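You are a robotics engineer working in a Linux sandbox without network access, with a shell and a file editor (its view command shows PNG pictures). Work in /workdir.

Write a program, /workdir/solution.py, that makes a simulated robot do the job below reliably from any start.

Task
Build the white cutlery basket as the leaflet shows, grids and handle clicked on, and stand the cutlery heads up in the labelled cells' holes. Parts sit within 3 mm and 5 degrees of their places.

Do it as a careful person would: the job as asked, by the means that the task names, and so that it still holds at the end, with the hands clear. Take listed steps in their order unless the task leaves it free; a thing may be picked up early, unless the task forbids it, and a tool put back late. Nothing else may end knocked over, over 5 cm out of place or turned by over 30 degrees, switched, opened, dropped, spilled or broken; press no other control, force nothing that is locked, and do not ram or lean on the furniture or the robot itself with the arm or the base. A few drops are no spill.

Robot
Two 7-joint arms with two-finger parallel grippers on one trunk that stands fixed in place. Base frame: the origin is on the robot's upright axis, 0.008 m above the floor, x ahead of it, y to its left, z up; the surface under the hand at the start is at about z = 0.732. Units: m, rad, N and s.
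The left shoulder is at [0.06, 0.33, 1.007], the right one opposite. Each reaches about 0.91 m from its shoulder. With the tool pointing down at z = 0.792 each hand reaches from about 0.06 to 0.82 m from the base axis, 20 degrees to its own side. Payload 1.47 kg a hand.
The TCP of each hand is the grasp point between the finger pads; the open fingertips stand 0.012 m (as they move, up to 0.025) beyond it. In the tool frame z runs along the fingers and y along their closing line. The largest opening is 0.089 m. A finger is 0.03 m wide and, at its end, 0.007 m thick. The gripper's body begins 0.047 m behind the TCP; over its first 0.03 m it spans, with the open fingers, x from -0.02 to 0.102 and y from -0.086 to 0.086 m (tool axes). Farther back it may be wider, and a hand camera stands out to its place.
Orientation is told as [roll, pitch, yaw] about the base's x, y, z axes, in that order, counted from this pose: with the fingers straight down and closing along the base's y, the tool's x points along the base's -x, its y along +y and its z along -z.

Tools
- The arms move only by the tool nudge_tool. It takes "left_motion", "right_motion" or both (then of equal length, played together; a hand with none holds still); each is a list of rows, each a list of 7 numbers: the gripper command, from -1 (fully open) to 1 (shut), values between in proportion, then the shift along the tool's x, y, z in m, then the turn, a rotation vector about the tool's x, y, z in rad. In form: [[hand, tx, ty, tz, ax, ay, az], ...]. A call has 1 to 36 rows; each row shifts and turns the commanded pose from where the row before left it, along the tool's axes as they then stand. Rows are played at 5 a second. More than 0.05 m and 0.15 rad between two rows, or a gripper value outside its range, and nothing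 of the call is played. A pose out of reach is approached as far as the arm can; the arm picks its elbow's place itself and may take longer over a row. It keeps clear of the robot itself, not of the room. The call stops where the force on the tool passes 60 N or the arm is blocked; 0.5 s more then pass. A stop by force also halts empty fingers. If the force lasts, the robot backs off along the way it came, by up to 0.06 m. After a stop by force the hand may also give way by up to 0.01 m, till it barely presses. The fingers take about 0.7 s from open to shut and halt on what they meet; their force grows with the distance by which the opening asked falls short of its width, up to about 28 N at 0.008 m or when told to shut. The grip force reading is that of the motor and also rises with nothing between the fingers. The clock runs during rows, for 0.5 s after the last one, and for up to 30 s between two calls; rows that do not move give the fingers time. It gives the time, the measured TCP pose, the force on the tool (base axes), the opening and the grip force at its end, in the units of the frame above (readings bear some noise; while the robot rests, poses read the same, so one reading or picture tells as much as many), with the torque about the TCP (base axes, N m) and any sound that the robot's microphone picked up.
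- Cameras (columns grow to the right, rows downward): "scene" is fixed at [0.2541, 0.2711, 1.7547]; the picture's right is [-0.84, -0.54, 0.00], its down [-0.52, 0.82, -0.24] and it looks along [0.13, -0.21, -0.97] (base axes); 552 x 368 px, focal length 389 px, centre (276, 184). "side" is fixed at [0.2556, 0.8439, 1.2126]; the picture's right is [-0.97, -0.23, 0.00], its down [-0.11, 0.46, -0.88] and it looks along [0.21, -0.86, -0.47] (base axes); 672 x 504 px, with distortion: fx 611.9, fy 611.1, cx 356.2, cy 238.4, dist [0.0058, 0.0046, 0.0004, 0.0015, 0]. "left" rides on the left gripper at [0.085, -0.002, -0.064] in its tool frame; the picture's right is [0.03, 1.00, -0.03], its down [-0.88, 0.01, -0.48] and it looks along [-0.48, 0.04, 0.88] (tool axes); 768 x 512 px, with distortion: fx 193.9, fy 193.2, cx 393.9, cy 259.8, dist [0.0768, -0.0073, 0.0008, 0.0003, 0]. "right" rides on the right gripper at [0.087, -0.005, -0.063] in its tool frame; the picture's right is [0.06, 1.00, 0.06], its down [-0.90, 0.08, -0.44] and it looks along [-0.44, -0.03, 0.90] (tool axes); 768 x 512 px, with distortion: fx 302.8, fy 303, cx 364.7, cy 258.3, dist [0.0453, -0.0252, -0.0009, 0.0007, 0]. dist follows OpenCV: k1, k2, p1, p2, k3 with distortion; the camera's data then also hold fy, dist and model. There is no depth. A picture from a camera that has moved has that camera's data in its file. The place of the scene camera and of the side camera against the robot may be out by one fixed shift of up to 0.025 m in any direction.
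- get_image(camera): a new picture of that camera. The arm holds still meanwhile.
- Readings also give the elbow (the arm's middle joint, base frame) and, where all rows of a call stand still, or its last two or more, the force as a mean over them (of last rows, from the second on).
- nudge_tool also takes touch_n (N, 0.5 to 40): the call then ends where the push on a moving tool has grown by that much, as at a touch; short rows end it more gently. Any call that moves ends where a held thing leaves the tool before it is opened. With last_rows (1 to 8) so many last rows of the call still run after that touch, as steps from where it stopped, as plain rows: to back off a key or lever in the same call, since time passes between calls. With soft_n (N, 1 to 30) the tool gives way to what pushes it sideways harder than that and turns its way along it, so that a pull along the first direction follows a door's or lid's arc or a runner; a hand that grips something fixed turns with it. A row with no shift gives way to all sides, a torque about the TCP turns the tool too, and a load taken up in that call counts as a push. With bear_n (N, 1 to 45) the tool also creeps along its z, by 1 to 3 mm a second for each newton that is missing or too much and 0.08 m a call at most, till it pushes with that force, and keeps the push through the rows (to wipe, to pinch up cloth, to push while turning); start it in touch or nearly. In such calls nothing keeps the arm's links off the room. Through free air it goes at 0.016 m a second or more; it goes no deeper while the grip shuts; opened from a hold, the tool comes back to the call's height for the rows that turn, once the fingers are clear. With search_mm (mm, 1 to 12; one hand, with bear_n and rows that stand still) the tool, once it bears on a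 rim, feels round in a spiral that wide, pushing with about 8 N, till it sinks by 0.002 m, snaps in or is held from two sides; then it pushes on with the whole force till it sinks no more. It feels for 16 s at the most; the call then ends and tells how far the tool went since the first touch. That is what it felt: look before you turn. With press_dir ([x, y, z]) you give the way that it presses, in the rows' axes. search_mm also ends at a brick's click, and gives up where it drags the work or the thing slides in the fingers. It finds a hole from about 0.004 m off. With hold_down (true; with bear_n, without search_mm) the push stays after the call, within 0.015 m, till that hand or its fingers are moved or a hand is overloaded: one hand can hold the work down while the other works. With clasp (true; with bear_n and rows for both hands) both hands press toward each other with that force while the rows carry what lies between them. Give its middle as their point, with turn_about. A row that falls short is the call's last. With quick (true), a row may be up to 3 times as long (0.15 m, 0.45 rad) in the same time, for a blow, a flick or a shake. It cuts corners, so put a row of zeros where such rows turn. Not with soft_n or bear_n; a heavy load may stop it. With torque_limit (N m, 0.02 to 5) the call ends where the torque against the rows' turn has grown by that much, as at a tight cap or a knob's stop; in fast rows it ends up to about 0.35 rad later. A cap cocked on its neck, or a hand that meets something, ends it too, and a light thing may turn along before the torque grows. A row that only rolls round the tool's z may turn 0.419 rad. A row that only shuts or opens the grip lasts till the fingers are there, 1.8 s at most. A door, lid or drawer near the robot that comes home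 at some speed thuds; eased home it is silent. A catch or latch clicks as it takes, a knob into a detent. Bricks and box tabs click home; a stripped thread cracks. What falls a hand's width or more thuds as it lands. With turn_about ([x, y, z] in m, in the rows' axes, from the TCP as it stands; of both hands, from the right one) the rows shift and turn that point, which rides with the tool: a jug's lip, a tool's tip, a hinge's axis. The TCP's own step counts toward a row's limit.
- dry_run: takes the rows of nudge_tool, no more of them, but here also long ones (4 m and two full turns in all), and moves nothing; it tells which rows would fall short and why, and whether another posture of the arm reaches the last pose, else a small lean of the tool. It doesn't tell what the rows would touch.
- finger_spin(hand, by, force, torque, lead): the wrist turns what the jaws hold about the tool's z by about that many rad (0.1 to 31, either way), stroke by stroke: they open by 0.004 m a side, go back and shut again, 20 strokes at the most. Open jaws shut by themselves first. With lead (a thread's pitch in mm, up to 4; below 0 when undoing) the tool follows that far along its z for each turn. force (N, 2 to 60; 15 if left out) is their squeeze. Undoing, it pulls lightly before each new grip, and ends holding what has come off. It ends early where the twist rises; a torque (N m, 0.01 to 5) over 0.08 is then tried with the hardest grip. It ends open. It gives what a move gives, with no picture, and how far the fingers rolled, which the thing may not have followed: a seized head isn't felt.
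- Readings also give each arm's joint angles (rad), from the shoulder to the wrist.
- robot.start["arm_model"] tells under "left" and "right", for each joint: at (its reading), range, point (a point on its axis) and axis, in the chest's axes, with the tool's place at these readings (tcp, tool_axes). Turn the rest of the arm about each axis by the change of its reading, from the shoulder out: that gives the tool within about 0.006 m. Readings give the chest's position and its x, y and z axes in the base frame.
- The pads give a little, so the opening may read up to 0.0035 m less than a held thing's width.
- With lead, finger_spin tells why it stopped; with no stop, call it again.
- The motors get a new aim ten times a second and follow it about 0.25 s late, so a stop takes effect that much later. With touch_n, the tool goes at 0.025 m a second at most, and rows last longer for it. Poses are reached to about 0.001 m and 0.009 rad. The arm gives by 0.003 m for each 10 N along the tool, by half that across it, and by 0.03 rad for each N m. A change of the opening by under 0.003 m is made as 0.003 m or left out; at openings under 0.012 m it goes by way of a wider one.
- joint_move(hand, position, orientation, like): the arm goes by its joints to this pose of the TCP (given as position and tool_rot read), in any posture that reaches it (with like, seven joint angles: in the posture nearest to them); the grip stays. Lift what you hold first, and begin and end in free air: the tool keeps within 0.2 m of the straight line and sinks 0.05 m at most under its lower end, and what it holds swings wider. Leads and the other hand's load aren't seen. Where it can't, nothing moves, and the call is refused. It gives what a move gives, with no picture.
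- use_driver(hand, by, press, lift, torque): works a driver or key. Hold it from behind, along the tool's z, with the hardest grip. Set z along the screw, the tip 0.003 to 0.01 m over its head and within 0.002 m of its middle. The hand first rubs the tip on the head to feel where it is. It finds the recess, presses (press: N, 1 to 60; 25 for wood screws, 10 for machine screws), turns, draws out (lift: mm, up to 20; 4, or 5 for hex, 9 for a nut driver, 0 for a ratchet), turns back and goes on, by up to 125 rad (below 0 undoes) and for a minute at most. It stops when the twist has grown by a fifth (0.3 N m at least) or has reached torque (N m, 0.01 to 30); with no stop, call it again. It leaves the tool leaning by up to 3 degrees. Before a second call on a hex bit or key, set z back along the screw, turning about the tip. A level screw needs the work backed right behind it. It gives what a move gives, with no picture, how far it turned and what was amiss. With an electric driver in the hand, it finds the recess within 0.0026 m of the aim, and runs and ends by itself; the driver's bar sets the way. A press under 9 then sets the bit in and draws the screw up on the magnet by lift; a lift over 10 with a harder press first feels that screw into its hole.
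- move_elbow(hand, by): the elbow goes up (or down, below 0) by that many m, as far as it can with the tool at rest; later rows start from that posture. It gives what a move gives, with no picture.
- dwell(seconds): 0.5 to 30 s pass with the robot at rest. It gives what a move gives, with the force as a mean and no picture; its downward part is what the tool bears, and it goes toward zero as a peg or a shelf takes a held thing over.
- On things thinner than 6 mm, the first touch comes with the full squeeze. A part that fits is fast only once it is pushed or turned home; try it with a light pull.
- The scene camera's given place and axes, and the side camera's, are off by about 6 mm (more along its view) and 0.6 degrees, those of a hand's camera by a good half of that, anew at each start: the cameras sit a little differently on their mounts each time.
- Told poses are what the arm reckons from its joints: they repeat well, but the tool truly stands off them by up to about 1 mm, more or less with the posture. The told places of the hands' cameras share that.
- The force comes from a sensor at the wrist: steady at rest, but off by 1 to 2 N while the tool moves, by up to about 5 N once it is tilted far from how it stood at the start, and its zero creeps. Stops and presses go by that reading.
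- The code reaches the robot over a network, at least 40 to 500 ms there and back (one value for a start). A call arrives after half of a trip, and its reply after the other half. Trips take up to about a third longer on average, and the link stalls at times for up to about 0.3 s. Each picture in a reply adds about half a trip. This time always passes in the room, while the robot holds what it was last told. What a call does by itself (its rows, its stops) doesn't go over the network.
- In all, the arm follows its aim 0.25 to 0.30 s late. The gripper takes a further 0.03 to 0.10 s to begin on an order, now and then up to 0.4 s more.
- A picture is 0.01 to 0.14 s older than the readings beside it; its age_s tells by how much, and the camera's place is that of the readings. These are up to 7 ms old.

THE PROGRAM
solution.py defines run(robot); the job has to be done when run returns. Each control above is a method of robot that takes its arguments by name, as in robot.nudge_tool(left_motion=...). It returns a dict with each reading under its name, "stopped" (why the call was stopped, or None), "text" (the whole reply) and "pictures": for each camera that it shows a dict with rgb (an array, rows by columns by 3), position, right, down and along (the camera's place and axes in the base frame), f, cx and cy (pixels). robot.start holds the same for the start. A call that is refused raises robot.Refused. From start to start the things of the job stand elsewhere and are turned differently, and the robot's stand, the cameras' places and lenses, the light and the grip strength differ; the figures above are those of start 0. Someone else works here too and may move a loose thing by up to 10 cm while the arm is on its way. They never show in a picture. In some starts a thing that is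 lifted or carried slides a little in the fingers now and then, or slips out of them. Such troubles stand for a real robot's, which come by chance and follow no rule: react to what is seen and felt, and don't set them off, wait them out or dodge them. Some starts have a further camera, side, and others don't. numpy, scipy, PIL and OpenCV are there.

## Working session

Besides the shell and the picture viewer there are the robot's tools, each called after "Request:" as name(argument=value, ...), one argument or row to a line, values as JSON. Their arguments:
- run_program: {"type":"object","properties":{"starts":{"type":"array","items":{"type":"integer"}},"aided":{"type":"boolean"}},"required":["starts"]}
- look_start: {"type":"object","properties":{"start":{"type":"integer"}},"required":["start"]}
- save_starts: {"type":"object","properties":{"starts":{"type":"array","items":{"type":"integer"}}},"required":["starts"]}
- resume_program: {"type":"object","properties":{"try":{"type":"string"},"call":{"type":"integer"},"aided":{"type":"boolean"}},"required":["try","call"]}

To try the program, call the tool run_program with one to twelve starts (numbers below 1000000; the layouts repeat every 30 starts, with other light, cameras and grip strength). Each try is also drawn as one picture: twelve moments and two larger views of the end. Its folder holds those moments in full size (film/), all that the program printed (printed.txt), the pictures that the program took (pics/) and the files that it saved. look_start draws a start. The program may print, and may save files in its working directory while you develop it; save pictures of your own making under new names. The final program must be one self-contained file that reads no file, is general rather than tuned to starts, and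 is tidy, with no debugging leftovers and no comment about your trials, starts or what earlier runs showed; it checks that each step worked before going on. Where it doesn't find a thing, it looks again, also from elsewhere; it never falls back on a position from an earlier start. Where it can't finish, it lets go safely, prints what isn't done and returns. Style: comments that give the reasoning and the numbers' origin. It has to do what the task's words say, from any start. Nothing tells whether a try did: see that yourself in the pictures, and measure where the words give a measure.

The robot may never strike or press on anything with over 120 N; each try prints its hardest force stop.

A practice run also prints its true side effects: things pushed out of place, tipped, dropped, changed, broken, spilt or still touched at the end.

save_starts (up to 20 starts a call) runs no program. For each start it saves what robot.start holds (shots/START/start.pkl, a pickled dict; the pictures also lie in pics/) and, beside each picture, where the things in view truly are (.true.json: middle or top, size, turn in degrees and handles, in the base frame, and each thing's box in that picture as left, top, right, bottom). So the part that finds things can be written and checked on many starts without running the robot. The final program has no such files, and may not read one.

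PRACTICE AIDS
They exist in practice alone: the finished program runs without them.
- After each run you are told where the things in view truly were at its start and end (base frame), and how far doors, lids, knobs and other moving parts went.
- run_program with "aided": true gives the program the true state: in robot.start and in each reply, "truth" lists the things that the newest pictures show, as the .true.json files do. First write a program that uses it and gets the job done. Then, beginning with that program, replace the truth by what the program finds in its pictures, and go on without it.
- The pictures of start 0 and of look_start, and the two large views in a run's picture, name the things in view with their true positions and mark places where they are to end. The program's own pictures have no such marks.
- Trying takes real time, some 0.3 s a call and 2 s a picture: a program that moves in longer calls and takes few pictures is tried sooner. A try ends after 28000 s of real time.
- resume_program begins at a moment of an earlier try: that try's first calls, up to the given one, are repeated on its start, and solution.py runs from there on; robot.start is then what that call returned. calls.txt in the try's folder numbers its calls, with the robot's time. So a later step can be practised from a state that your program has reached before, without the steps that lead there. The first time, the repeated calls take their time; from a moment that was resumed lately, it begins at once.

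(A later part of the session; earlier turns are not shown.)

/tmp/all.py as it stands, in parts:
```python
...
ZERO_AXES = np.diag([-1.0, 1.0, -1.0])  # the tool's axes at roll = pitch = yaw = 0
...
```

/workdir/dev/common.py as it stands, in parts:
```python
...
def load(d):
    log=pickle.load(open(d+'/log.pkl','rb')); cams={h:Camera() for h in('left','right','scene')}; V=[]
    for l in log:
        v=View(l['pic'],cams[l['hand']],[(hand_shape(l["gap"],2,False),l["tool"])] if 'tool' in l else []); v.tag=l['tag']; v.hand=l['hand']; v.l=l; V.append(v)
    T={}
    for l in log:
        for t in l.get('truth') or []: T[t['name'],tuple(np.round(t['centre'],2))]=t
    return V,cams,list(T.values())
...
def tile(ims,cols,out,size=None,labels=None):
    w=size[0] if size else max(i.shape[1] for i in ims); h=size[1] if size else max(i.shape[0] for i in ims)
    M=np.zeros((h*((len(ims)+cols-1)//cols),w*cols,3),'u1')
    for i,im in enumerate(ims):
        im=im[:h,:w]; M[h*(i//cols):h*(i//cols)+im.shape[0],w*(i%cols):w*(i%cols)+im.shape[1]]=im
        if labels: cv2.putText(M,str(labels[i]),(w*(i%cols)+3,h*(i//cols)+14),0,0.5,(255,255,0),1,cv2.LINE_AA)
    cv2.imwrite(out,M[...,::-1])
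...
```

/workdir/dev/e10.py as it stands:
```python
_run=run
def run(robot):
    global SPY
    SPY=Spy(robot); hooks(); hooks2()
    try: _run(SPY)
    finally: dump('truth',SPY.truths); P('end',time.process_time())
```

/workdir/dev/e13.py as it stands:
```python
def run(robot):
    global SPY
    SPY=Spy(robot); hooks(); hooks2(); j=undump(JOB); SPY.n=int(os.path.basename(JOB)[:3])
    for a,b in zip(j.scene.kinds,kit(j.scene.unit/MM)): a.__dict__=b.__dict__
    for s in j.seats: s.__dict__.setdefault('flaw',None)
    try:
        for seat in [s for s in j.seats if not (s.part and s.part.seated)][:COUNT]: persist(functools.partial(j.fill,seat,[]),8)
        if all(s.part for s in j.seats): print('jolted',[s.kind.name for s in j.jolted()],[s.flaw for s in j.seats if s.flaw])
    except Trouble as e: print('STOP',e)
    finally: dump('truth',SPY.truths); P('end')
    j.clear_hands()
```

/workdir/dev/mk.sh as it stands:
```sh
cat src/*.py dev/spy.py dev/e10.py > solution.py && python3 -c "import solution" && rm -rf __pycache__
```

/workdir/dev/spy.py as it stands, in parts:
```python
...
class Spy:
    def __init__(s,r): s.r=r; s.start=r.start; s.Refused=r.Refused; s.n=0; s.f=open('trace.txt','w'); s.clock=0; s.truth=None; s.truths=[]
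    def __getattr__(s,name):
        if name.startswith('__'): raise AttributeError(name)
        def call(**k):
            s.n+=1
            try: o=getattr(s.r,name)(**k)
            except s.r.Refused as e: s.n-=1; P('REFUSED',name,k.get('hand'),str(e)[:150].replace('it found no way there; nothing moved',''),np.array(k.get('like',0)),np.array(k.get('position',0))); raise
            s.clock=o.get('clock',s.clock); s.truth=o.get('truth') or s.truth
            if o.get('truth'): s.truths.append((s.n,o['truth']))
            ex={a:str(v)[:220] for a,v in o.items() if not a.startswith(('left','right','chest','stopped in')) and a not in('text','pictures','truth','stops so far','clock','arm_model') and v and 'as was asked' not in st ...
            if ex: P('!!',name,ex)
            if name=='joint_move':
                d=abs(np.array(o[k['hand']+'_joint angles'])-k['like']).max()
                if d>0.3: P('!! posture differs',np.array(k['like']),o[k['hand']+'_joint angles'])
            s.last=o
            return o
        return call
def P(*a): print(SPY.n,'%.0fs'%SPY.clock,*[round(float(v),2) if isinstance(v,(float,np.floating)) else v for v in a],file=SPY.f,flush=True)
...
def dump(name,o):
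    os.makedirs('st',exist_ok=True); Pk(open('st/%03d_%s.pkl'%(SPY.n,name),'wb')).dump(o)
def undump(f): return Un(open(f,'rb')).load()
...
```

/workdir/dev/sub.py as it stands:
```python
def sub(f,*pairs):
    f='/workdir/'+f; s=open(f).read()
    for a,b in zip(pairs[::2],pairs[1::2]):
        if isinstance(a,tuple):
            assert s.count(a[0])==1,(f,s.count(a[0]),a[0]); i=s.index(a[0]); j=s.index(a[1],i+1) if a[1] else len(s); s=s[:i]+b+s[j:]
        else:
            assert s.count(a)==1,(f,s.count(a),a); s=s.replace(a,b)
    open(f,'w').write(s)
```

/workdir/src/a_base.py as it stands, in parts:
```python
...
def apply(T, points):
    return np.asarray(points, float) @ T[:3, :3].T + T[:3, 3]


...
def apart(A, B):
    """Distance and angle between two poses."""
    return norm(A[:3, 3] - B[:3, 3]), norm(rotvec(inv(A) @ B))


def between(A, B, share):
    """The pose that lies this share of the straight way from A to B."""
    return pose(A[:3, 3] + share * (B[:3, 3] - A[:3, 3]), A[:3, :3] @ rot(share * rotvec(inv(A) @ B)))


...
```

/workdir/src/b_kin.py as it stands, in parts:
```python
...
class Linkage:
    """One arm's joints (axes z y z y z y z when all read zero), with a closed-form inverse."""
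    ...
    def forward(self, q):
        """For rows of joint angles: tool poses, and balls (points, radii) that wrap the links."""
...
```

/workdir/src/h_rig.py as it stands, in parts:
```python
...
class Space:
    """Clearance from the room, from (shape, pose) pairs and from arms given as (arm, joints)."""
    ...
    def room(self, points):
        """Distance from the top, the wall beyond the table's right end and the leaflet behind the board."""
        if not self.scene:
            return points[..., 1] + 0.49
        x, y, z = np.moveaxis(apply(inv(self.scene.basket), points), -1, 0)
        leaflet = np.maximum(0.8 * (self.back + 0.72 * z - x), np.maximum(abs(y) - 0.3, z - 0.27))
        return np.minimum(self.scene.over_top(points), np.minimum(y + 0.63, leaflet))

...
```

```bash
cd /workdir; ls runs/045_start322; grep -h "!!\|REFUSED\|TROUBLE\|PLAN\|square\|finish" runs/045_start322/trace.txt | cut -c1-260; cat runs/045_start322/printed.txt; grep -v "nudge_tool$\|dwell$\|get_image$\|joint_move$" runs/045_start322/calls.txt | head
```

```text
calls.txt
film
film.png
im
pics
printed.txt
solution.py
st
trace.txt
14 27s !! posture differs [ 1.44 -0.02 -0.5   2.3  -0.78  0.7   1.5 ] [0.895, -0.019, 0.042, 2.3, -0.766, 0.691, 1.491]
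61 109s PLAN divider left cost 0.0 at [-37.9 172.    0. ] tilt1 yaw172 open 31.99 to [-0.  42.1  3.7] tilt0 yaw172 h 0.0 cpu 0.29
91 203s PLAN divider left cost 0.0 at [-37.8 214.    0.3] tilt0 yaw172 open 31.99 to [  0.  -42.1   3.7] tilt0 yaw-8 h 0.0 cpu 0.28
119 262s PLAN grid left cost 0.0 at [-105.3  320.2    0.4] tilt0 yaw161 open 79.41 to [ 0.  84.2 74.8] tilt0 yaw-8 h 0.0 cpu 0.23
145 322s !! nudge_tool {'heard': 'snap'}
151 330s PLAN grid left cost 0.0 at [-22.6 367.9  -0.1] tilt0 yaw157 open 79.41 to [ 0.   0.  74.8] tilt0 yaw172 h 0.0 cpu 0.28
175 392s !! nudge_tool {'heard': 'snap'}
181 400s PLAN grid left cost 0.3 at [-99.1 103.9   0.1] tilt1 yaw-165 open 67.41 to [  0.  -84.2  74.8] tilt0 yaw172 h 0.0 cpu 0.33
206 459s !! nudge_tool {'heard': 'snap'}
212 467s PLAN handle left cost 0.0 at [ 51.9 269.6  -0.1] tilt0 yaw-130 open 39.36 to [32.7  0.  46.6] tilt0 yaw172 h 0.0 cpu 0.19
241 530s !! nudge_tool {'heard': 'snap'}
247 538s PLAN fork right cost 0.0 at [-141.9 -165.8   17.4] tilt90 yaw172 open 27.16 to [ -0.  104.7   3.7] tilt0 yaw172 h 39.0 cpu 2.92
261 574s REFUSED joint_move right  [ 1.04  0.67  0.58  1.92 -1.71  1.9   2.5 ] [0.33 0.15 0.93]
263 578s REFUSED joint_move right  [ 1.04  0.67  0.58  1.92 -1.71  1.9   2.5 ] [0.33 0.15 0.93]
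265 582s REFUSED joint_move right  [ 1.04  0.67  0.58  1.92 -1.71  1.9   2.5 ] [0.33 0.15 0.93]
267 585s REFUSED joint_move right  [ 1.04  0.67  0.58  1.92 -1.71  1.9   2.5 ] [0.33 0.15 0.93]
280 609s  finish left 0.0 43.84 cpu 1.1
291 648s square True [2.9]
293 648s PLAN fork right cost 0.0 at [-143.  -272.8   17.8] tilt90 yaw172 open 27.16 to [-0.  63.7  3.7] tilt0 yaw172 h 39.0 cpu 2.57
327 728s  finish left 0.0 43.84 cpu 0.88
339 764s square True [2.9]
341 764s PLAN spoon right cost 0.0 at [-145.2 -201.2   17.9] tilt90 yaw172 open 27.16 to [ 0.  20.5  3.7] tilt0 yaw172 h 43.0 cpu 3.0
368 836s  finish left 0.0 43.84 cpu 0.83
379 870s square True [5.3]
381 870s PLAN spoon right cost 0.12 at [-145.5 -309.8   18. ] tilt90 yaw172 open 27.16 to [  0.  -20.5   3.7] tilt0 yaw172 h 39.0 cpu 3.51
401 922s !! joint_move {'stopped': 'stopped (right hand): the arm was blocked (forearm on something outside); the commanded pose is now the measured one', 'hardest press of base, trunk or arm so far': '39 N', 'stopped (right hand)': 'the arm was blocked (forea
401 922s !! posture differs [ 1.87 -0.4  -0.56  2.66 -1.7   1.57  2.3 ] [0.438, -0.757, -0.25, 2.964, -0.295, 0.709, 0.579]
402 924s !! dwell {'hardest press of base, trunk or arm so far': '39 N'}
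403 927s !! nudge_tool {'stopped': 'stopped in row 3 (right hand): the arm was blocked (forearm on something outside); the commanded pose is now the measured one', 'hardest press of base, trunk or arm so far': '93 N'}
403 927s TROUBLE the right hand was stopped on its way up yellow 91:87; red 74:74/83:83/72:85;
404 929s !! nudge_tool {'hardest press of base, trunk or arm so far': '93 N'}
405 931s !! joint_move {'stopped': 'stopped (right hand): the arm was blocked (forearm on something outside); the commanded pose is now the measured one', 'hardest press of base, trunk or arm so far': '93 N', 'stopped (right hand)': 'the arm was blocked (forea
405 931s !! posture differs [ 1.25  0.17  0.08  2.41 -1.61  1.42  2.58] [0.417, -0.867, -0.162, 2.859, -0.236, 0.918, 0.571]
406 933s !! dwell {'hardest press of base, trunk or arm so far': '93 N'}
407 936s !! joint_move {'stopped': 'stopped (right hand): the arm was blocked (forearm on something outside); the commanded pose is now the measured one', 'hardest press of base, trunk or arm so far': '93 N', 'stopped (right hand)': 'the arm was blocked (forea
407 936s !! posture differs [ 1.58  0.15 -0.05  2.41 -1.42  1.52  2.56] [0.372, -0.876, -0.106, 2.887, -0.232, 0.888, 0.593]
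408 938s !! dwell {'hardest press of base, trunk or arm so far': '93 N'}
409 940s !! nudge_tool {'stopped': 'stopped in row 3 (right hand): the arm was blocked; the commanded pose is now the measured one', 'hardest press of base, trunk or arm so far': '93 N'}
409 940s TROUBLE the right hand was stopped on its way up yellow 91:87; red 74:74/83:83/72:85;
410 942s !! nudge_tool {'hardest press of base, trunk or arm so far': '93 N'}
411 946s !! joint_move {'stopped': 'stopped (right hand): the arm was blocked (forearm on something outside); the commanded pose is now the measured one', 'hardest press of base, trunk or arm so far': '93 N', 'stopped (right hand)': 'the arm was blocked (forea
411 946s !! posture differs [ 1.25  0.17  0.08  2.41 -1.61  1.42  2.58] [0.332, -0.981, -0.045, 2.864, -0.213, 1.004, 0.599]
412 947s !! dwell {'hardest press of base, trunk or arm so far': '93 N'}
413 950s !! joint_move {'stopped': 'stopped (right hand): the arm was blocked (forearm on something outside); the commanded pose is now the measured one', 'hardest press of base, trunk or arm so far': '93 N', 'stopped (right hand)': 'the arm was blocked (forea
413 950s !! posture differs [ 1.58  0.15 -0.05  2.41 -1.42  1.52  2.56] [0.319, -1.007, 0.002, 2.909, -0.243, 0.958, 0.682]
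414 952s !! dwell {'hardest press of base, trunk or arm so far': '93 N'}
415 956s !! joint_move {'stopped': 'stopped (right hand): the arm was blocked (forearm on something outside); the commanded pose is now the measured one', 'hardest press of base, trunk or arm so far': '93 N', 'stopped (right hand)': 'the arm was blocked (forea
415 956s !! posture differs [ 0.98  0.05  0.23  2.61 -1.73  1.37  2.66] [0.311, -1.051, 0.035, 2.986, -0.363, 0.885, 0.874]
416 957s !! dwell {'hardest press of base, trunk or arm so far': '93 N'}
417 961s !! joint_move {'hardest press of base, trunk or arm so far': '93 N'}
418 963s !! dwell {'hardest press of base, trunk or arm so far': '93 N'}
419 969s !! nudge_tool {'hardest press of base, trunk or arm so far': '93 N'}
422 974s !! nudge_tool {'hardest press of base, trunk or arm so far': '93 N'}
423 977s !! nudge_tool {'hardest press of base, trunk or arm so far': '93 N'}
424 980s !! nudge_tool {'hardest press of base, trunk or arm so far': '93 N'}
425 981s !! nudge_tool {'hardest press of base, trunk or arm so far': '93 N'}
426 983s !! nudge_tool {'hardest press of base, trunk or arm so far': '93 N'}
427 986s !! nudge_tool {'hardest press of base, trunk or arm so far': '93 N'}
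429 986s  finish left 0.0 43.84 cpu 1.0
430 995s !! nudge_tool {'hardest press of base, trunk or arm so far': '93 N'}
431 1000s !! joint_move {'hardest press of base, trunk or arm so far': '93 N'}
432 1001s !! dwell {'hardest press of base, trunk or arm so far': '93 N'}
433 1003s !! nudge_tool {'hardest press of base, trunk or arm so far': '93 N'}
434 1007s !! nudge_tool {'hardest press of base, trunk or arm so far': '93 N'}
435 1009s !! nudge_tool {'hardest press of base, trunk or arm so far': '93 N'}
436 1010s !! nudge_tool {'hardest press of base, trunk or arm so far': '93 N'}
437 1013s !! nudge_tool {'hardest press of base, trunk or arm so far': '93 N'}
438 1015s !! nudge_tool {'hardest press of base, trunk or arm so far': '93 N'}
439 1020s !! joint_move {'hardest press of base, trunk or arm so far': '93 N'}
440 1022s !! dwell {'hardest press of base, trunk or arm so far': '93 N'}
441 1024s !! nudge_tool {'hardest press of base, trunk or arm so far': '93 N'}
441 1024s square True [5.3]
443 1024s PLAN teaspoon right cost 0.32 at [-145.1 -238.1   17.6] tilt90 yaw172 open 27.16 to [  0.  -63.7   3.7] tilt0 yaw172 h 39.0 cpu 3.09
444 1034s !! nudge_tool {'hardest press of base, trunk or arm so far': '93 N'}
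445 1038s !! joint_move {'hardest press of base, trunk or arm so far': '93 N'}
446 1040s !! dwell {'hardest press of base, trunk or arm so far': '93 N'}
447 1044s !! joint_move {'hardest press of base, trunk or arm so far': '93 N'}
448 1045s !! dwell {'hardest press of base, trunk or arm so far': '93 N'}
449 1050s !! joint_move {'hardest press of base, trunk or arm so far': '93 N'}
450 1051s !! dwell {'hardest press of base, trunk or arm so far': '93 N'}
451 1053s !! nudge_tool {'hardest press of base, trunk or arm so far': '93 N'}
453 1062s !! nudge_tool {'hardest press of base, trunk or arm so far': '93 N'}
454 1063s !! nudge_tool {'hardest press of base, trunk or arm so far': '93 N'}
456 1067s !! nudge_tool {'hardest press of base, trunk or arm so far': '93 N'}
458 1069s !! nudge_tool {'hardest press of base, trunk or arm so far': '93 N'}
459 1072s !! nudge_tool {'hardest press of base, trunk or arm so far': '93 N'}
460 1075s !! nudge_tool {'hardest press of base, trunk or arm so far': '93 N'}
461 1078s !! joint_move {'hardest press of base, trunk or arm so far': '93 N'}
462 1080s !! dwell {'hardest press of base, trunk or arm so far': '93 N'}
463 1086s !! nudge_tool {'hardest press of base, trunk or arm so far': '93 N'}
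466 1089s !! nudge_tool {'hardest press of base, trunk or arm so far': '93 N'}
467 1092s !! nudge_tool {'hardest press of base, trunk or arm so far': '93 N'}
468 1095s !! nudge_tool {'hardest press of base, trunk or arm so far': '93 N'}
469 1097s !! nudge_tool {'hardest press of base, trunk or arm so far': '93 N'}
470 1099s !! nudge_tool {'hardest press of base, trunk or arm so far': '93 N'}
471 1102s !! nudge_tool {'hardest press of base, trunk or arm so far': '93 N'}
473 1102s  finish left 0.49 43.84 cpu 0.94
474 1109s !! nudge_tool {'hardest press of base, trunk or arm so far': '93 N'}
475 1112s !! joint_move {'hardest press of base, trunk or arm so far': '93 N'}
476 1114s !! dwell {'hardest press of base, trunk or arm so far': '93 N'}
477 1121s !! joint_move {'hardest press of base, trunk or arm so far': '93 N'}
478 1122s !! dwell {'hardest press of base, trunk or arm so far': '93 N'}
479 1124s !! nudge_tool {'hardest press of base, trunk or arm so far': '93 N'}
480 1127s !! nudge_tool {'hardest press of base, trunk or arm so far': '93 N'}
481 1130s !! nudge_tool {'hardest press of base, trunk or arm so far': '93 N'}
482 1131s !! nudge_tool {'hardest press of base, trunk or arm so far': '93 N'}
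483 1133s !! nudge_tool {'hardest press of base, trunk or arm so far': '93 N'}
484 1136s !! nudge_tool {'hardest press of base, trunk or arm so far': '93 N'}
485 1138s !! nudge_tool {'hardest press of base, trunk or arm so far': '93 N'}
486 1142s !! joint_move {'hardest press of base, trunk or arm so far': '93 N'}
487 1143s !! dwell {'hardest press of base, trunk or arm so far': '93 N'}
488 1145s !! nudge_tool {'hardest press of base, trunk or arm so far': '93 N'}
488 1145s square True [5.3]
490 1145s PLAN teaspoon right cost 2.92 at [-134.7 -347.2   17.7] tilt90 yaw172 open 27.16 to [   0.  -104.7    3.7] tilt0 yaw172 h 55.0 cpu 6.97
491 1157s !! joint_move {'hardest press of base, trunk or arm so far': '93 N'}
492 1159s !! dwell {'hardest press of base, trunk or arm so far': '93 N'}
493 1161s !! joint_move {'hardest press of base, trunk or arm so far': '93 N'}
494 1162s !! dwell {'hardest press of base, trunk or arm so far': '93 N'}
495 1166s !! joint_move {'hardest press of base, trunk or arm so far': '93 N'}
496 1167s !! dwell {'hardest press of base, trunk or arm so far': '93 N'}
497 1169s !! nudge_tool {'hardest press of base, trunk or arm so far': '93 N'}
499 1174s !! nudge_tool {'hardest press of base, trunk or arm so far': '93 N'}
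501 1177s !! nudge_tool {'hardest press of base, trunk or arm so far': '93 N'}
503 1180s !! nudge_tool {'hardest press of base, trunk or arm so far': '93 N'}
504 1183s !! nudge_tool {'hardest press of base, trunk or arm so far': '93 N'}
505 1186s !! nudge_tool {'hardest press of base, trunk or arm so far': '93 N'}
506 1188s !! joint_move {'hardest press of base, trunk or arm so far': '93 N'}
507 1190s !! dwell {'hardest press of base, trunk or arm so far': '93 N'}
508 1193s !! joint_move {'hardest press of base, trunk or arm so far': '93 N'}
509 1195s !! dwell {'hardest press of base, trunk or arm so far': '93 N'}
510 1199s !! nudge_tool {'hardest press of base, trunk or arm so far': '93 N'}
513 1202s !! nudge_tool {'hardest press of base, trunk or arm so far': '93 N'}
514 1205s !! nudge_tool {'hardest press of base, trunk or arm so far': '93 N'}
515 1208s !! nudge_tool {'hardest press of base, trunk or arm so far': '93 N'}
516 1209s !! nudge_tool {'hardest press of base, trunk or arm so far': '93 N'}
517 1211s !! nudge_tool {'hardest press of base, trunk or arm so far': '93 N'}
518 1214s !! nudge_tool {'hardest press of base, trunk or arm so far': '93 N'}
520 1214s  finish left 0.0 43.84 cpu 0.7
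521 1220s !! nudge_tool {'hardest press of base, trunk or arm so far': '93 N'}
522 1224s !! joint_move {'hardest press of base, trunk or arm so far': '93 N'}
523 1226s !! dwell {'hardest press of base, trunk or arm so far': '93 N'}
524 1228s !! nudge_tool {'hardest press of base, trunk or arm so far': '93 N'}
525 1230s !! joint_move {'hardest press of base, trunk or arm so far': '93 N'}
526 1231s !! dwell {'hardest press of base, trunk or arm so far': '93 N'}
527 1233s !! nudge_tool {'hardest press of base, trunk or arm so far': '93 N'}
528 1236s !! nudge_tool {'hardest press of base, trunk or arm so far': '93 N'}
529 1239s !! nudge_tool {'hardest press of base, trunk or arm so far': '93 N'}
530 1240s !! nudge_tool {'hardest press of base, trunk or arm so far': '93 N'}
531 1242s !! nudge_tool {'hardest press of base, trunk or arm so far': '93 N'}
532 1245s !! nudge_tool {'hardest press of base, trunk or arm so far': '93 N'}
533 1247s !! nudge_tool {'hardest press of base, trunk or arm so far': '93 N'}
534 1250s !! joint_move {'hardest press of base, trunk or arm so far': '93 N'}
535 1252s !! dwell {'hardest press of base, trunk or arm so far': '93 N'}
536 1254s !! nudge_tool {'hardest press of base, trunk or arm so far': '93 N'}
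536 1254s square True [5.3]
539 1262s !! joint_move {'hardest press of base, trunk or arm so far': '93 N'}
540 1263s !! dwell {'hardest press of base, trunk or arm so far': '93 N'}
541 1267s !! joint_move {'hardest press of base, trunk or arm so far': '93 N'}
542 1268s !! dwell {'hardest press of base, trunk or arm so far': '93 N'}
545 1286s !! joint_move {'hardest press of base, trunk or arm so far': '93 N'}
546 1287s !! dwell {'hardest press of base, trunk or arm so far': '93 N'}
547 1290s !! joint_move {'hardest press of base, trunk or arm so far': '93 N'}
548 1291s !! dwell {'hardest press of base, trunk or arm so far': '93 N'}
549 1294s !! joint_move {'hardest press of base, trunk or arm so far': '93 N'}
550 1296s !! dwell {'hardest press of base, trunk or arm so far': '93 N'}
The basket is built and the cutlery stands in it.
```

View /workdir/runs/045_start322/film.png

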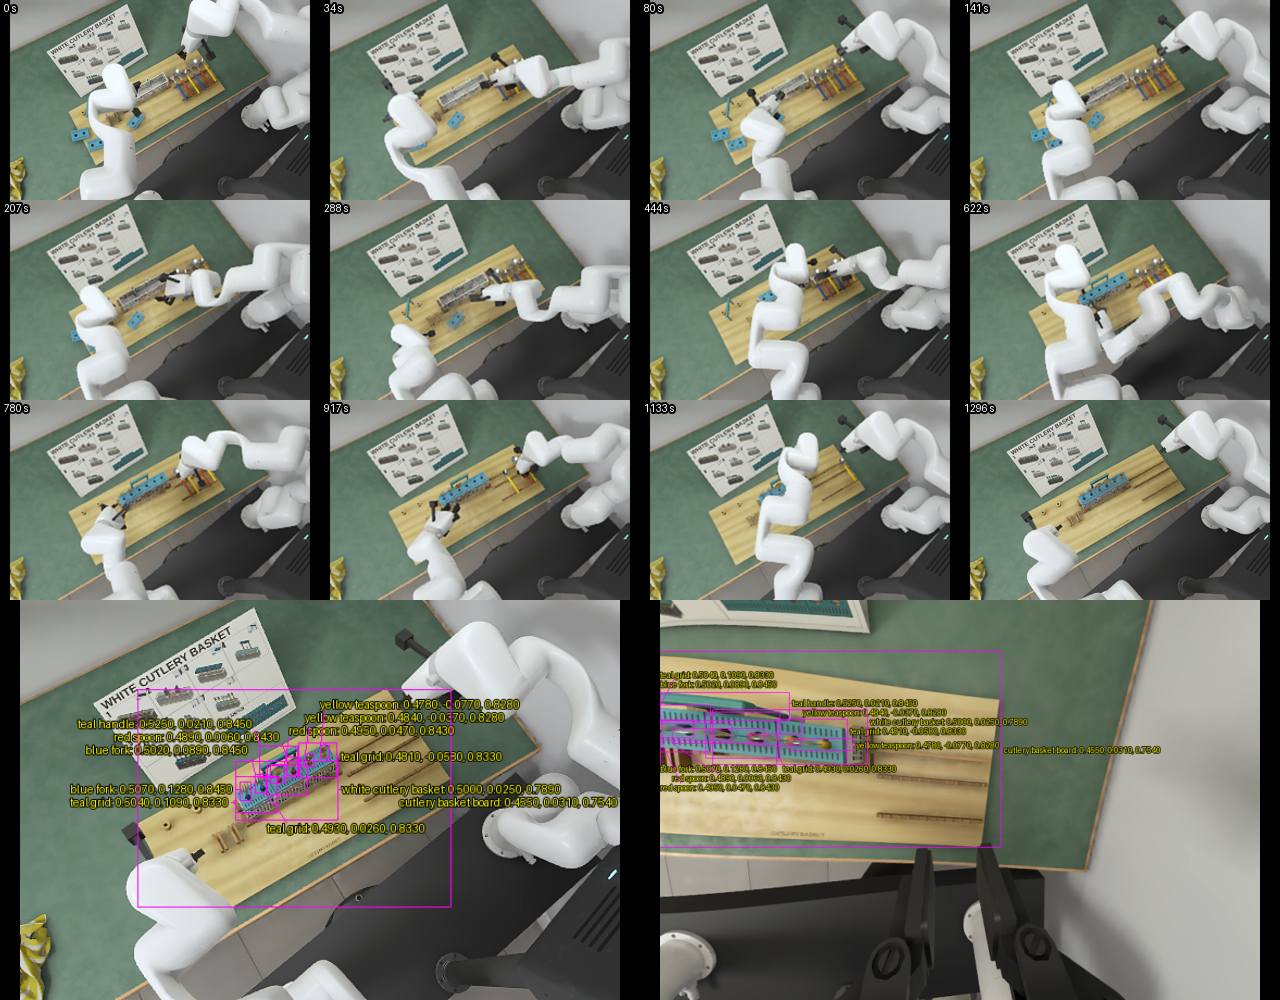

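```bash
cd /workdir; sed -i "s/'stops so far','clock','arm_model')/'stops so far','clock','arm_model') and not (a.startswith('hardest') and not o.get('stopped'))/" dev/spy.py; cat > dev/t65.py <<'E'
exec(open('dev/c2.py').read())
J=undump('runs/045_start322/st/381_job.pkl'); S=J.scene; a=J.rig.right; sp=Space(S,[])
for q in ([0.438, -0.757, -0.25, 2.964, -0.295, 0.709, 0.579],[0.417, -0.867, -0.162, 2.859, -0.236, 0.918, 0.571],[0.372, -0.876, -0.106, 2.887, -0.232, 0.888, 0.593],[0.332, -0.981, -0.045, 2.864, -0.213, 1.004, 0.599],[0.319, -1.007, 0.002, 2.909, -0.243, 0.958, 0.682],[0.311, -1.051, 0.035, 2.986, -0.363, 0.885, 0.874]):
    T,b,r=a.linkage.forward(q); print(T[0,:3,3],((sp.room(b)-r)[0]*1000).round(),(apply(inv(S.basket),b[0,1:3])*1000).round().ravel())
q0=np.array([0.438, -0.757, -0.25, 2.964, -0.295, 0.709, 0.579]); q1=np.array([1.87,-0.4,-0.56,2.66,-1.7,1.57,2.3])
for s in np.linspace(-0.2,0.6,9):
    T,b,r=a.linkage.forward(q0+s*(q1-q0)); print('%.1f'%s,T[0,:3,3],((sp.room(b)-r)[0]*1000).round())
close,far,g=undump(glob.glob('runs/045_start322/st/*calib.pkl')[0])
tile([v.rgb.astype('u1') for v in far[:6]],3,'v/a.png',(460,307))
E
python3 dev/t65.py; grep -l "arm was blocked" runs/0[2-4]*/trace.txt
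```

```text
[ 0.34 -0.27  0.89] [ 60. -22.  52. 170. 214. 270. 255. 259.] [-474. -602.  489. -358. -538.  466.]
[ 0.34 -0.27  0.94] [ 53. -27.  50. 171. 220. 276. 259. 267.] [-495. -607.  475. -378. -540.  481.]
[ 0.34 -0.27  0.94] [ 62. -19.  57. 177. 223. 279. 263. 269.] [-503. -599.  478. -386. -533.  481.]
[ 0.33 -0.28  0.96] [ 61. -19.  56. 176. 222. 279. 261. 264.] [-528. -599.  461. -412. -534.  482.]
[ 0.33 -0.28  0.96] [ 63. -17.  61. 181. 227. 282. 269. 270.] [-534. -597.  459. -419. -529.  477.]
[ 0.33 -0.29  0.95] [ 63. -17.  62. 182. 227. 278. 275. 271.] [-543. -597.  452. -428. -528.  465.]
-0.2 [ 0.37 -0.31  0.91] [ 99.  11.  55. 156. 179. 243. 187. 206.]
-0.1 [ 0.36 -0.28  0.9 ] [ 77.  -8.  51. 162. 196. 257. 221. 237.]
0.0 [ 0.34 -0.27  0.89] [ 60. -22.  52. 170. 214. 270. 255. 259.]
0.1 [ 0.33 -0.26  0.88] [ 46. -30.  57. 181. 234. 281. 288. 253.]
0.2 [ 0.33 -0.25  0.88] [ 38. -32.  66. 194. 255. 292. 318. 249.]
0.3 [ 0.33 -0.25  0.88] [ 34. -29.  79. 209. 277. 303. 326. 245.]
0.4 [ 0.34 -0.24  0.89] [ 34. -21.  97. 226. 299. 312. 319. 242.]
0.5 [ 0.35 -0.23  0.9 ] [ 39.  -8. 117. 245. 322. 308. 311. 241.]
0.6 [ 0.36 -0.22  0.92] [ 47.   9. 140. 264. 335. 305. 304. 254.]
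runs/022_start9/trace.txt
runs/029_start2/trace.txt
runs/032_start17/trace.txt
runs/045_start322/trace.txt
```

View /workdir/v/a.png

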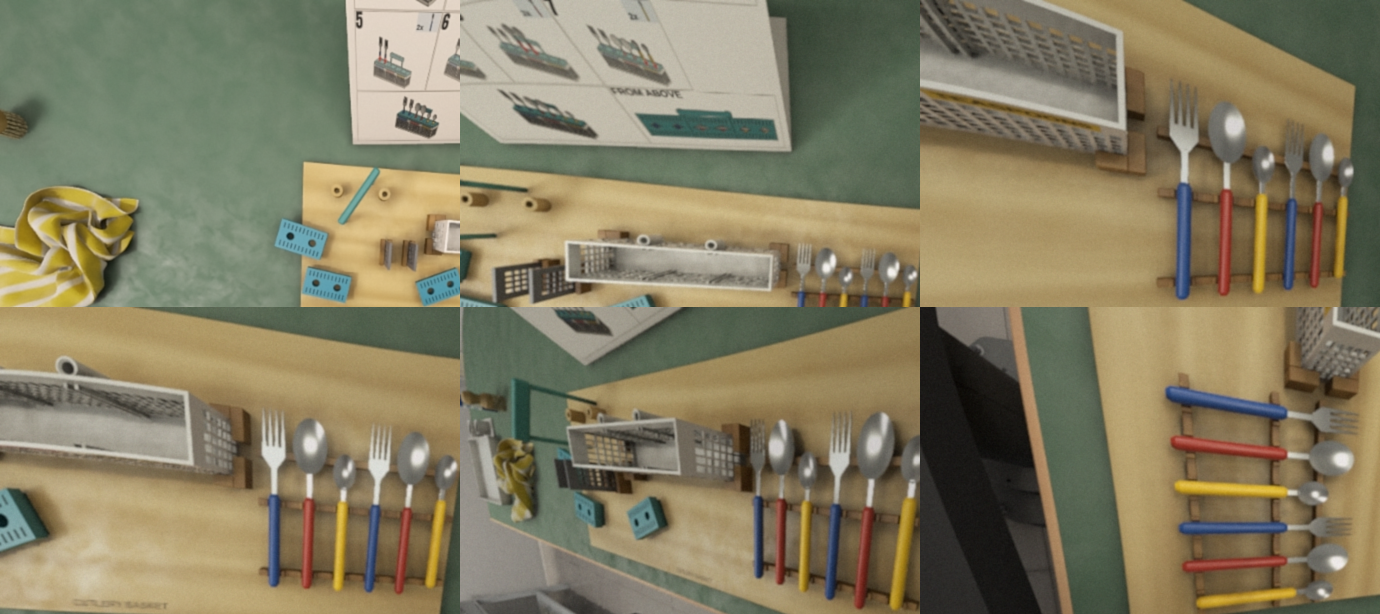

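```bash
cd /workdir; cat dev/rs.sh; PYTHONPATH=dev python3 - <<'E'
from sub import sub
sub('dev/spy.py',"s.truths=[]\n","s.truths=[]; s.qs=[]\n","            s.last=o\n","            s.last=o\n            if 'left_joint angles' in o: s.qs.append((s.n,name,k.get('hand') or ('left' if 'left_motion' in k else 'right' if 'right_motion' in k else None),o['left_joint angles'],o['right_joint angles'],k.get('like')))\n")
sub('dev/e10.py',"dump('truth',SPY.truths);","dump('truth',SPY.truths); dump('qs',SPY.qs);")
E
cat > solution.py <<'E'
def run(robot):
    print({k:v for k,v in robot.start.items() if k.startswith('right')})
E
sed -n 392,402p runs/045_start322/calls.txt; grep -h "arm was blocked" runs/029_start2/trace.txt runs/032_start17/trace.txt runs/022_start9/trace.txt | cut -c1-150 | head
```

```text
# rs.sh run call count : build a solution that resumes a job
(cat src/*.py dev/spy.py dev/e13.py; echo "JOB='$(ls /workdir/runs/$1*/st/$2_job.pkl)'; COUNT=${3:-12}") > solution.py; tail -1 solution.py
392 899.9 s get_image
393 905.9 s nudge_tool
394 906.3 s get_image
395 909.8 s nudge_tool
396 910.2 s get_image
397 912.1 s nudge_tool
398 914.0 s nudge_tool
399 916.6 s nudge_tool
400 919.2 s nudge_tool
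401 922.2 s joint_move
402 923.6 s dwell
132 272s !! nudge_tool {'stopped': "stopped in row 3 (left hand): the arm was blocked (arm near the robot's body); the commanded pose is now the measu
241 520s !! nudge_tool {'stopped': 'stopped in row 10 (right hand): the arm was blocked (forearm on something outside); the commanded pose is now the 
14 457s !! nudge_tool {'stopped': 'stopped in row 4 (left hand): the arm was blocked; the commanded pose is now the measured one'}
22 469s !! nudge_tool {'stopped': 'stopped in row 4 (left hand): the arm was blocked (hand on something outside); the commanded pose is now the measur
22 469s ght_moment: [-0.06, 0.05, 0.02]; right_finger_gap: 0.0889; right_gripper_force: 0.2; right_joint angles: [0.307, 0.422, -0.075, 1.826, 1.381, 
33 487s !! nudge_tool {'stopped': 'stopped in row 17 (left hand): the arm was blocked (hand on something outside); the commanded pose is now the measu
34 492s !! nudge_tool {'stopped': 'stopped in row 17 (left hand): the arm was blocked (hand on something outside); the commanded pose is now the measu
34 492s nt: [-0.04, 0.01, 0.0]; right_finger_gap: 0.0889; right_gripper_force: 0.0; right_joint angles: [0.307, 0.422, -0.075, 1.826, 1.381, 0.661, -0
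36 498s !! nudge_tool {'stopped': 'stopped in row 17 (left hand): the arm was blocked (hand on something outside); the commanded pose is now the measu
```

Request:
resume_program(
  try="045_start322",
  call=400,
  aided=true,
)

```text
start 322: the program ran to its end; ended at 916 s after 0 calls; force stops 0; side effects: cb spoon0 is still touched; picture: runs/046_start322/film.png
truly, at the start (base frame, m): grey divider middle [0.484, 0.243, 0.787], turned -98.0 degrees; grey divider middle [0.478, 0.201, 0.787], turned -98.0 degrees; blue fork middle [0.419, -0.132, 0.766], turned -98.0 degrees; blue fork middle [0.404, -0.24, 0.766], turned -98.0 degrees; red spoon middle [0.398, -0.275, 0.766], turned -98.0 degrees; red spoon middle [0.412, -0.168, 0.766], turned -98.0 degrees; yellow teaspoon middle [0.393, -0.202, 0.766], turned -98.0 degrees; yellow teaspoon middle [0.388, -0.312, 0.766], turned -98.0 degrees; teal grid middle [0.432, 0.358, 0.757], turned -108.0 degrees; teal grid middle [0.408, 0.142, 0.757], turned 105.0 degrees; teal grid middle [0.52, 0.394, 0.757], turned 67.0 degrees; teal handle middle [0.58, 0.286, 0.798], turned 140.0 degrees; white cutlery basket middle [0.5, 0.025, 0.789], turned -98.0 degrees; cutlery basket board middle [0.455, 0.031, 0.754], turned -98.0 degrees; basket leaflet middle [0.769, 0.073, 0.87], turned -93.0 degrees
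truly, at the end (base frame, m): grey divider middle [0.487, -0.016, 0.791], turned 82.0 degrees; grey divider middle [0.498, 0.067, 0.791], turned -98.0 degrees; blue fork middle [0.507, 0.128, 0.845], turned -98.0 degrees; blue fork middle [0.502, 0.09, 0.845], turned -98.0 degrees; red spoon middle [0.397, -0.276, 0.875], turned -98.0 degrees; red spoon middle [0.494, 0.046, 0.843], turned -98.0 degrees; yellow teaspoon middle [0.393, -0.202, 0.766], turned -98.0 degrees; yellow teaspoon middle [0.388, -0.312, 0.766], turned -98.0 degrees; teal grid middle [0.504, 0.109, 0.833], turned 82.0 degrees; teal grid middle [0.481, -0.058, 0.833], turned 82.0 degrees; teal grid middle [0.493, 0.026, 0.833], turned 82.0 degrees; teal handle middle [0.525, 0.021, 0.845], turned 82.0 degrees; white cutlery basket middle [0.5, 0.025, 0.789], turned -98.0 degrees; cutlery basket board middle [0.455, 0.031, 0.754], turned -98.0 degrees; basket leaflet middle [0.769, 0.073, 0.87], turned -93.0 degrees
{'right_position': [0.3741, -0.2733, 0.8907], 'right_tool_rot': [-0.077, -0.119, 3.006], 'right_ft_force': [0.3, -0.2, -0.7], 'right_mean force': [0.03, 0.1, -0.31], 'right_moment': [0.03, 0.05, 0.0], 'right_finger_gap': 0.0108, 'right_gripper_force': 28.1, 'right_joint angles': [0.115, -0.335, 0.0, 2.595, 0.124, 0.983, 0.182], 'right_elbow': [0.0139, -0.3351, 1.301], "right joints allow a turn about the tool's z of": [3.665, -4.189]}
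```

```bash
cd /workdir; cat > dev/t65.py <<'E'
exec(open('dev/c2.py').read())
J=undump('runs/045_start322/st/381_job.pkl'); S=J.scene; a=J.rig.right; sp=Space(S,[])
q0=np.array([0.115, -0.335, 0.0, 2.595, 0.124, 0.983, 0.182]); q1=np.array([1.87,-0.4,-0.56,2.66,-1.7,1.57,2.3])
A,B=a.linkage.forward([q0,q1])[0]
for s in np.linspace(0,1,11):
    T,b,r=a.linkage.forward(q0+s*(q1-q0)); print('%.1f'%s,T[0,:3,3],'bow %.3f ang %.2f'%apart(T[0],between(A,B,s)),((sp.room(b)-r)[0]*1000).round().min(),'elbow',b[0,0],'wrist',b[0,4],'z',T[0,:3,2])
E
python3 dev/t65.py; python3 - <<'E'
import glob,re
# durations of joint moves
for f in sorted(glob.glob('runs/04[345]*/calls.txt')):
    L=[l.split() for l in open(f)]; L=[l for l in L if l and l[0].isdigit()]
    d=[(round(float(b[1])-float(a[1]),1),int(b[0])) for a,b in zip(L,L[1:]) if b[3]=='joint_move']
    print(f.split('/')[1],len(d),sorted(d)[-4:])
E
```

```text
0.0 [ 0.37 -0.27  0.89] bow 0.000 ang 0.00 61.0 elbow [ 0.01 -0.34  1.3 ] wrist [ 0.32 -0.3   1.14] z [-0.11  0.09 -0.99]
0.1 [ 0.35 -0.27  0.89] bow 0.032 ang 0.24 54.0 elbow [ 0.01 -0.35  1.3 ] wrist [ 0.32 -0.27  1.14] z [-0.15 -0.07 -0.99]
0.2 [ 0.34 -0.27  0.89] bow 0.059 ang 0.43 48.0 elbow [ 0.02 -0.36  1.3 ] wrist [ 0.31 -0.24  1.14] z [-0.13 -0.24 -0.96]
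0.3 [ 0.34 -0.27  0.89] bow 0.081 ang 0.58 45.0 elbow [ 0.02 -0.37  1.3 ] wrist [ 0.3  -0.22  1.14] z [-0.05 -0.39 -0.92]
0.4 [ 0.35 -0.26  0.9 ] bow 0.097 ang 0.68 44.0 elbow [ 0.03 -0.38  1.3 ] wrist [ 0.28 -0.19  1.14] z [ 0.08 -0.52 -0.85]
0.5 [ 0.36 -0.26  0.91] bow 0.104 ang 0.72 46.0 elbow [ 0.04 -0.39  1.3 ] wrist [ 0.26 -0.17  1.14] z [ 0.24 -0.59 -0.77]
0.6 [ 0.37 -0.24  0.93] bow 0.103 ang 0.70 52.0 elbow [ 0.05 -0.39  1.3 ] wrist [ 0.24 -0.15  1.13] z [ 0.43 -0.61 -0.66]
0.7 [ 0.39 -0.21  0.96] bow 0.092 ang 0.61 61.0 elbow [ 0.07 -0.4   1.3 ] wrist [ 0.22 -0.13  1.13] z [ 0.62 -0.57 -0.54]
0.8 [ 0.4  -0.17  0.98] bow 0.072 ang 0.46 73.0 elbow [ 0.08 -0.4   1.3 ] wrist [ 0.19 -0.11  1.13] z [ 0.78 -0.47 -0.41]
0.9 [ 0.4  -0.12  1.01] bow 0.041 ang 0.26 88.0 elbow [ 0.09 -0.4   1.3 ] wrist [ 0.17 -0.1   1.13] z [ 0.91 -0.32 -0.26]
1.0 [ 0.39 -0.06  1.04] bow 0.000 ang 0.00 105.0 elbow [ 0.11 -0.39  1.29] wrist [ 0.14 -0.09  1.12] z [ 0.98 -0.13 -0.11]
043_start300 90 [(11.4, 395), (12.7, 482), (21.2, 593), (31.8, 60)]
043_start303 93 [(9.7, 337), (10.8, 273), (22.6, 537), (31.7, 60)]
043_start305 85 [(10.2, 421), (10.7, 462), (21.1, 519), (32.8, 61)]
043_start306 95 [(10.2, 485), (11.3, 541), (20.7, 597), (31.7, 73)]
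043_start307 94 [(10.9, 414), (12.0, 427), (20.8, 574), (32.8, 66)]
043_start308 87 [(10.9, 459), (13.4, 368), (22.2, 511), (32.3, 59)]
044_start310 94 [(11.3, 386), (14.8, 531), (18.8, 583), (32.3, 66)]
044_start312 92 [(11.9, 529), (12.3, 386), (18.7, 583), (32.1, 61)]
044_start315 98 [(11.1, 204), (11.1, 415), (18.3, 566), (32.8, 66)]
044_start316 94 [(10.4, 406), (10.6, 204), (18.1, 572), (34.0, 59)]
044_start318 108 [(10.5, 532), (10.6, 440), (20.2, 592), (32.5, 68)]
044_start319 102 [(10.5, 277), (16.4, 188), (18.7, 552), (31.8, 60)]
045_start321 83 [(10.8, 308), (11.6, 350), (21.2, 504), (32.9, 61)]
045_start322 92 [(11.4, 491), (11.7, 281), (16.0, 545), (31.9, 62)]
045_start323 100 [(11.0, 390), (11.1, 440), (16.9, 585), (31.5, 60)]
045_start326 91 [(12.1, 545), (15.0, 393), (15.7, 491), (32.9, 61)]
045_start327 121 [(13.6, 458), (15.8, 86), (16.7, 710), (31.6, 60)]
045_start328 88 [(11.4, 144), (13.8, 539), (15.4, 484), (32.0, 62)]
045_start329 94 [(10.7, 307), (15.3, 355), (15.8, 562), (31.8, 62)]
```

```bash
cd /workdir; (cat src/*.py; cat <<'E'


def run(robot):
    np.set_printoptions(suppress=True,precision=2,linewidth=200)
    import pickle
    st=pickle.load(open('/workdir/shots/22/start.pkl','rb'))
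    L=Linkage(st['arm_model']['right'],np.array(robot.start['chest position']))
    q0=np.array(robot.start['right_joint angles']); q1=np.array([1.87,-0.4,-0.56,2.66,-1.7,1.57,2.3])
    clock=[robot.dwell(seconds=0.5)['clock']]; cur=[q0]
    def go(s):
        q=q0+s*(q1-q0); T=L.forward(q)[0][0]
        try: o=robot.joint_move(hand='right',position=T[:3,3].tolist(),orientation=Rotation.from_matrix(T[:3,:3]@ZERO_AXES).as_euler('xyz').tolist(),like=q.tolist())
        except robot.Refused as e: print(s,'refused',e); return
        n=np.array(o['right_joint angles'])
        print(s,'dq %.2f t %.2f'%(abs(n-cur[0]).max(),o['clock']-clock[0]),o['stopped'],[l for l in o['text'].replace(';','\n').split('\n') if not l.strip().startswith(('left','right','chest','clock'))])
        clock[0]=o['clock']; cur[0]=n
    for s in (0.25,0.5,0.75,1,0.75,0.5,0,0.5,0,0.65,0.3,0,0.8,0.4,0,0.9,0.45,0): go(s)
E
) > solution.py
```

```text
(no output)
```

Request:
resume_program(
  try="045_start322",
  call=400,
  aided=true,
)

```text
start 322: the program ran to its end; ended at 953 s after 19 calls; force stops 0; side effects: cb spoon0 is still touched; picture: runs/047_start322/film.png
truly, at the start (base frame, m): grey divider middle [0.484, 0.243, 0.787], turned -98.0 degrees; grey divider middle [0.478, 0.201, 0.787], turned -98.0 degrees; blue fork middle [0.419, -0.132, 0.766], turned -98.0 degrees; blue fork middle [0.404, -0.24, 0.766], turned -98.0 degrees; red spoon middle [0.398, -0.275, 0.766], turned -98.0 degrees; red spoon middle [0.412, -0.168, 0.766], turned -98.0 degrees; yellow teaspoon middle [0.393, -0.202, 0.766], turned -98.0 degrees; yellow teaspoon middle [0.388, -0.312, 0.766], turned -98.0 degrees; teal grid middle [0.432, 0.358, 0.757], turned -108.0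 degrees; teal grid middle [0.408, 0.142, 0.757], turned 105.0 degrees; teal grid middle [0.52, 0.394, 0.757], turned 67.0 degrees; teal handle middle [0.58, 0.286, 0.798], turned 140.0 degrees; white cutlery basket middle [0.5, 0.025, 0.789], turned -98.0 degrees; cutlery basket board middle [0.455, 0.031, 0.754], turned -98.0 degrees; basket leaflet middle [0.769, 0.073, 0.87], turned -93.0 degrees
truly, at the end (base frame, m): grey divider middle [0.487, -0.016, 0.791], turned 82.0 degrees; grey divider middle [0.498, 0.067, 0.791], turned -98.0 degrees; blue fork middle [0.507, 0.128, 0.845], turned -98.0 degrees; blue fork middle [0.502, 0.09, 0.845], turned -98.0 degrees; red spoon middle [0.393, -0.275, 0.87], turned -99.0 degrees; red spoon middle [0.494, 0.046, 0.843], turned -98.0 degrees; yellow teaspoon middle [0.393, -0.202, 0.766], turned -98.0 degrees; yellow teaspoon middle [0.388, -0.312, 0.766], turned -98.0 degrees; teal grid middle [0.504, 0.109, 0.833], turned 82.0 degrees; teal grid middle [0.481, -0.058, 0.833], turned 82.0 degrees; teal grid middle [0.493, 0.026, 0.833], turned 82.0 degrees; teal handle middle [0.525, 0.021, 0.845], turned 82.0 degrees; white cutlery basket middle [0.5, 0.025, 0.789], turned -98.0 degrees; cutlery basket board middle [0.455, 0.031, 0.754], turned -98.0 degrees; basket leaflet middle [0.769, 0.073, 0.87], turned -93.0 degrees
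0.25 dq 0.54 t 1.70 None []
0.5 dq 0.51 t 1.70 None []
0.75 dq 0.53 t 1.90 None []
1 dq 0.54 t 1.70 None []
0.75 dq 0.55 t 1.70 None []
0.5 dq 0.53 t 1.80 None []
0 dq 1.05 t 2.40 None []
0.5 dq 1.05 t 2.30 None []
0 dq 1.05 t 2.40 None []
0.65 dq 1.37 t 2.90 None []
0.3 dq 0.74 t 1.90 None []
0 dq 0.63 t 1.90 None []
0.8 dq 0.82 t 2.30 stopped (right hand): the arm was blocked (forearm on something outside); the commanded pose is now the measured one ['the right forearm leant on something, up to 21 N', 'stops so far: 1', 'stopped (right hand): the arm was blocked (forearm on something outside)', ' the commanded pose is now the measured one']
0.4 dq 0.40 t 1.70 None ['stops so far: 1']
0 dq 0.84 t 2.10 None ['stops so far: 1']
0.9 dq 0.58 t 2.10 stopped (right hand): the arm was blocked (forearm on something outside); the commanded pose is now the measured one ['the right forearm leant on something, up to 27 N', 'stops so far: 2', 'stopped (right hand): the arm was blocked (forearm on something outside)', ' the commanded pose is now the measured one']
0.45 dq 0.02 t 1.30 stopped (right hand): the arm was blocked; the commanded pose is now the measured one ['the right forearm leant on something, up to 30 N', 'stops so far: 3', 'stopped (right hand): the arm was blocked', ' the commanded pose is now the measured one']
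0 dq 0.59 t 2.00 None ['stops so far: 3']
```

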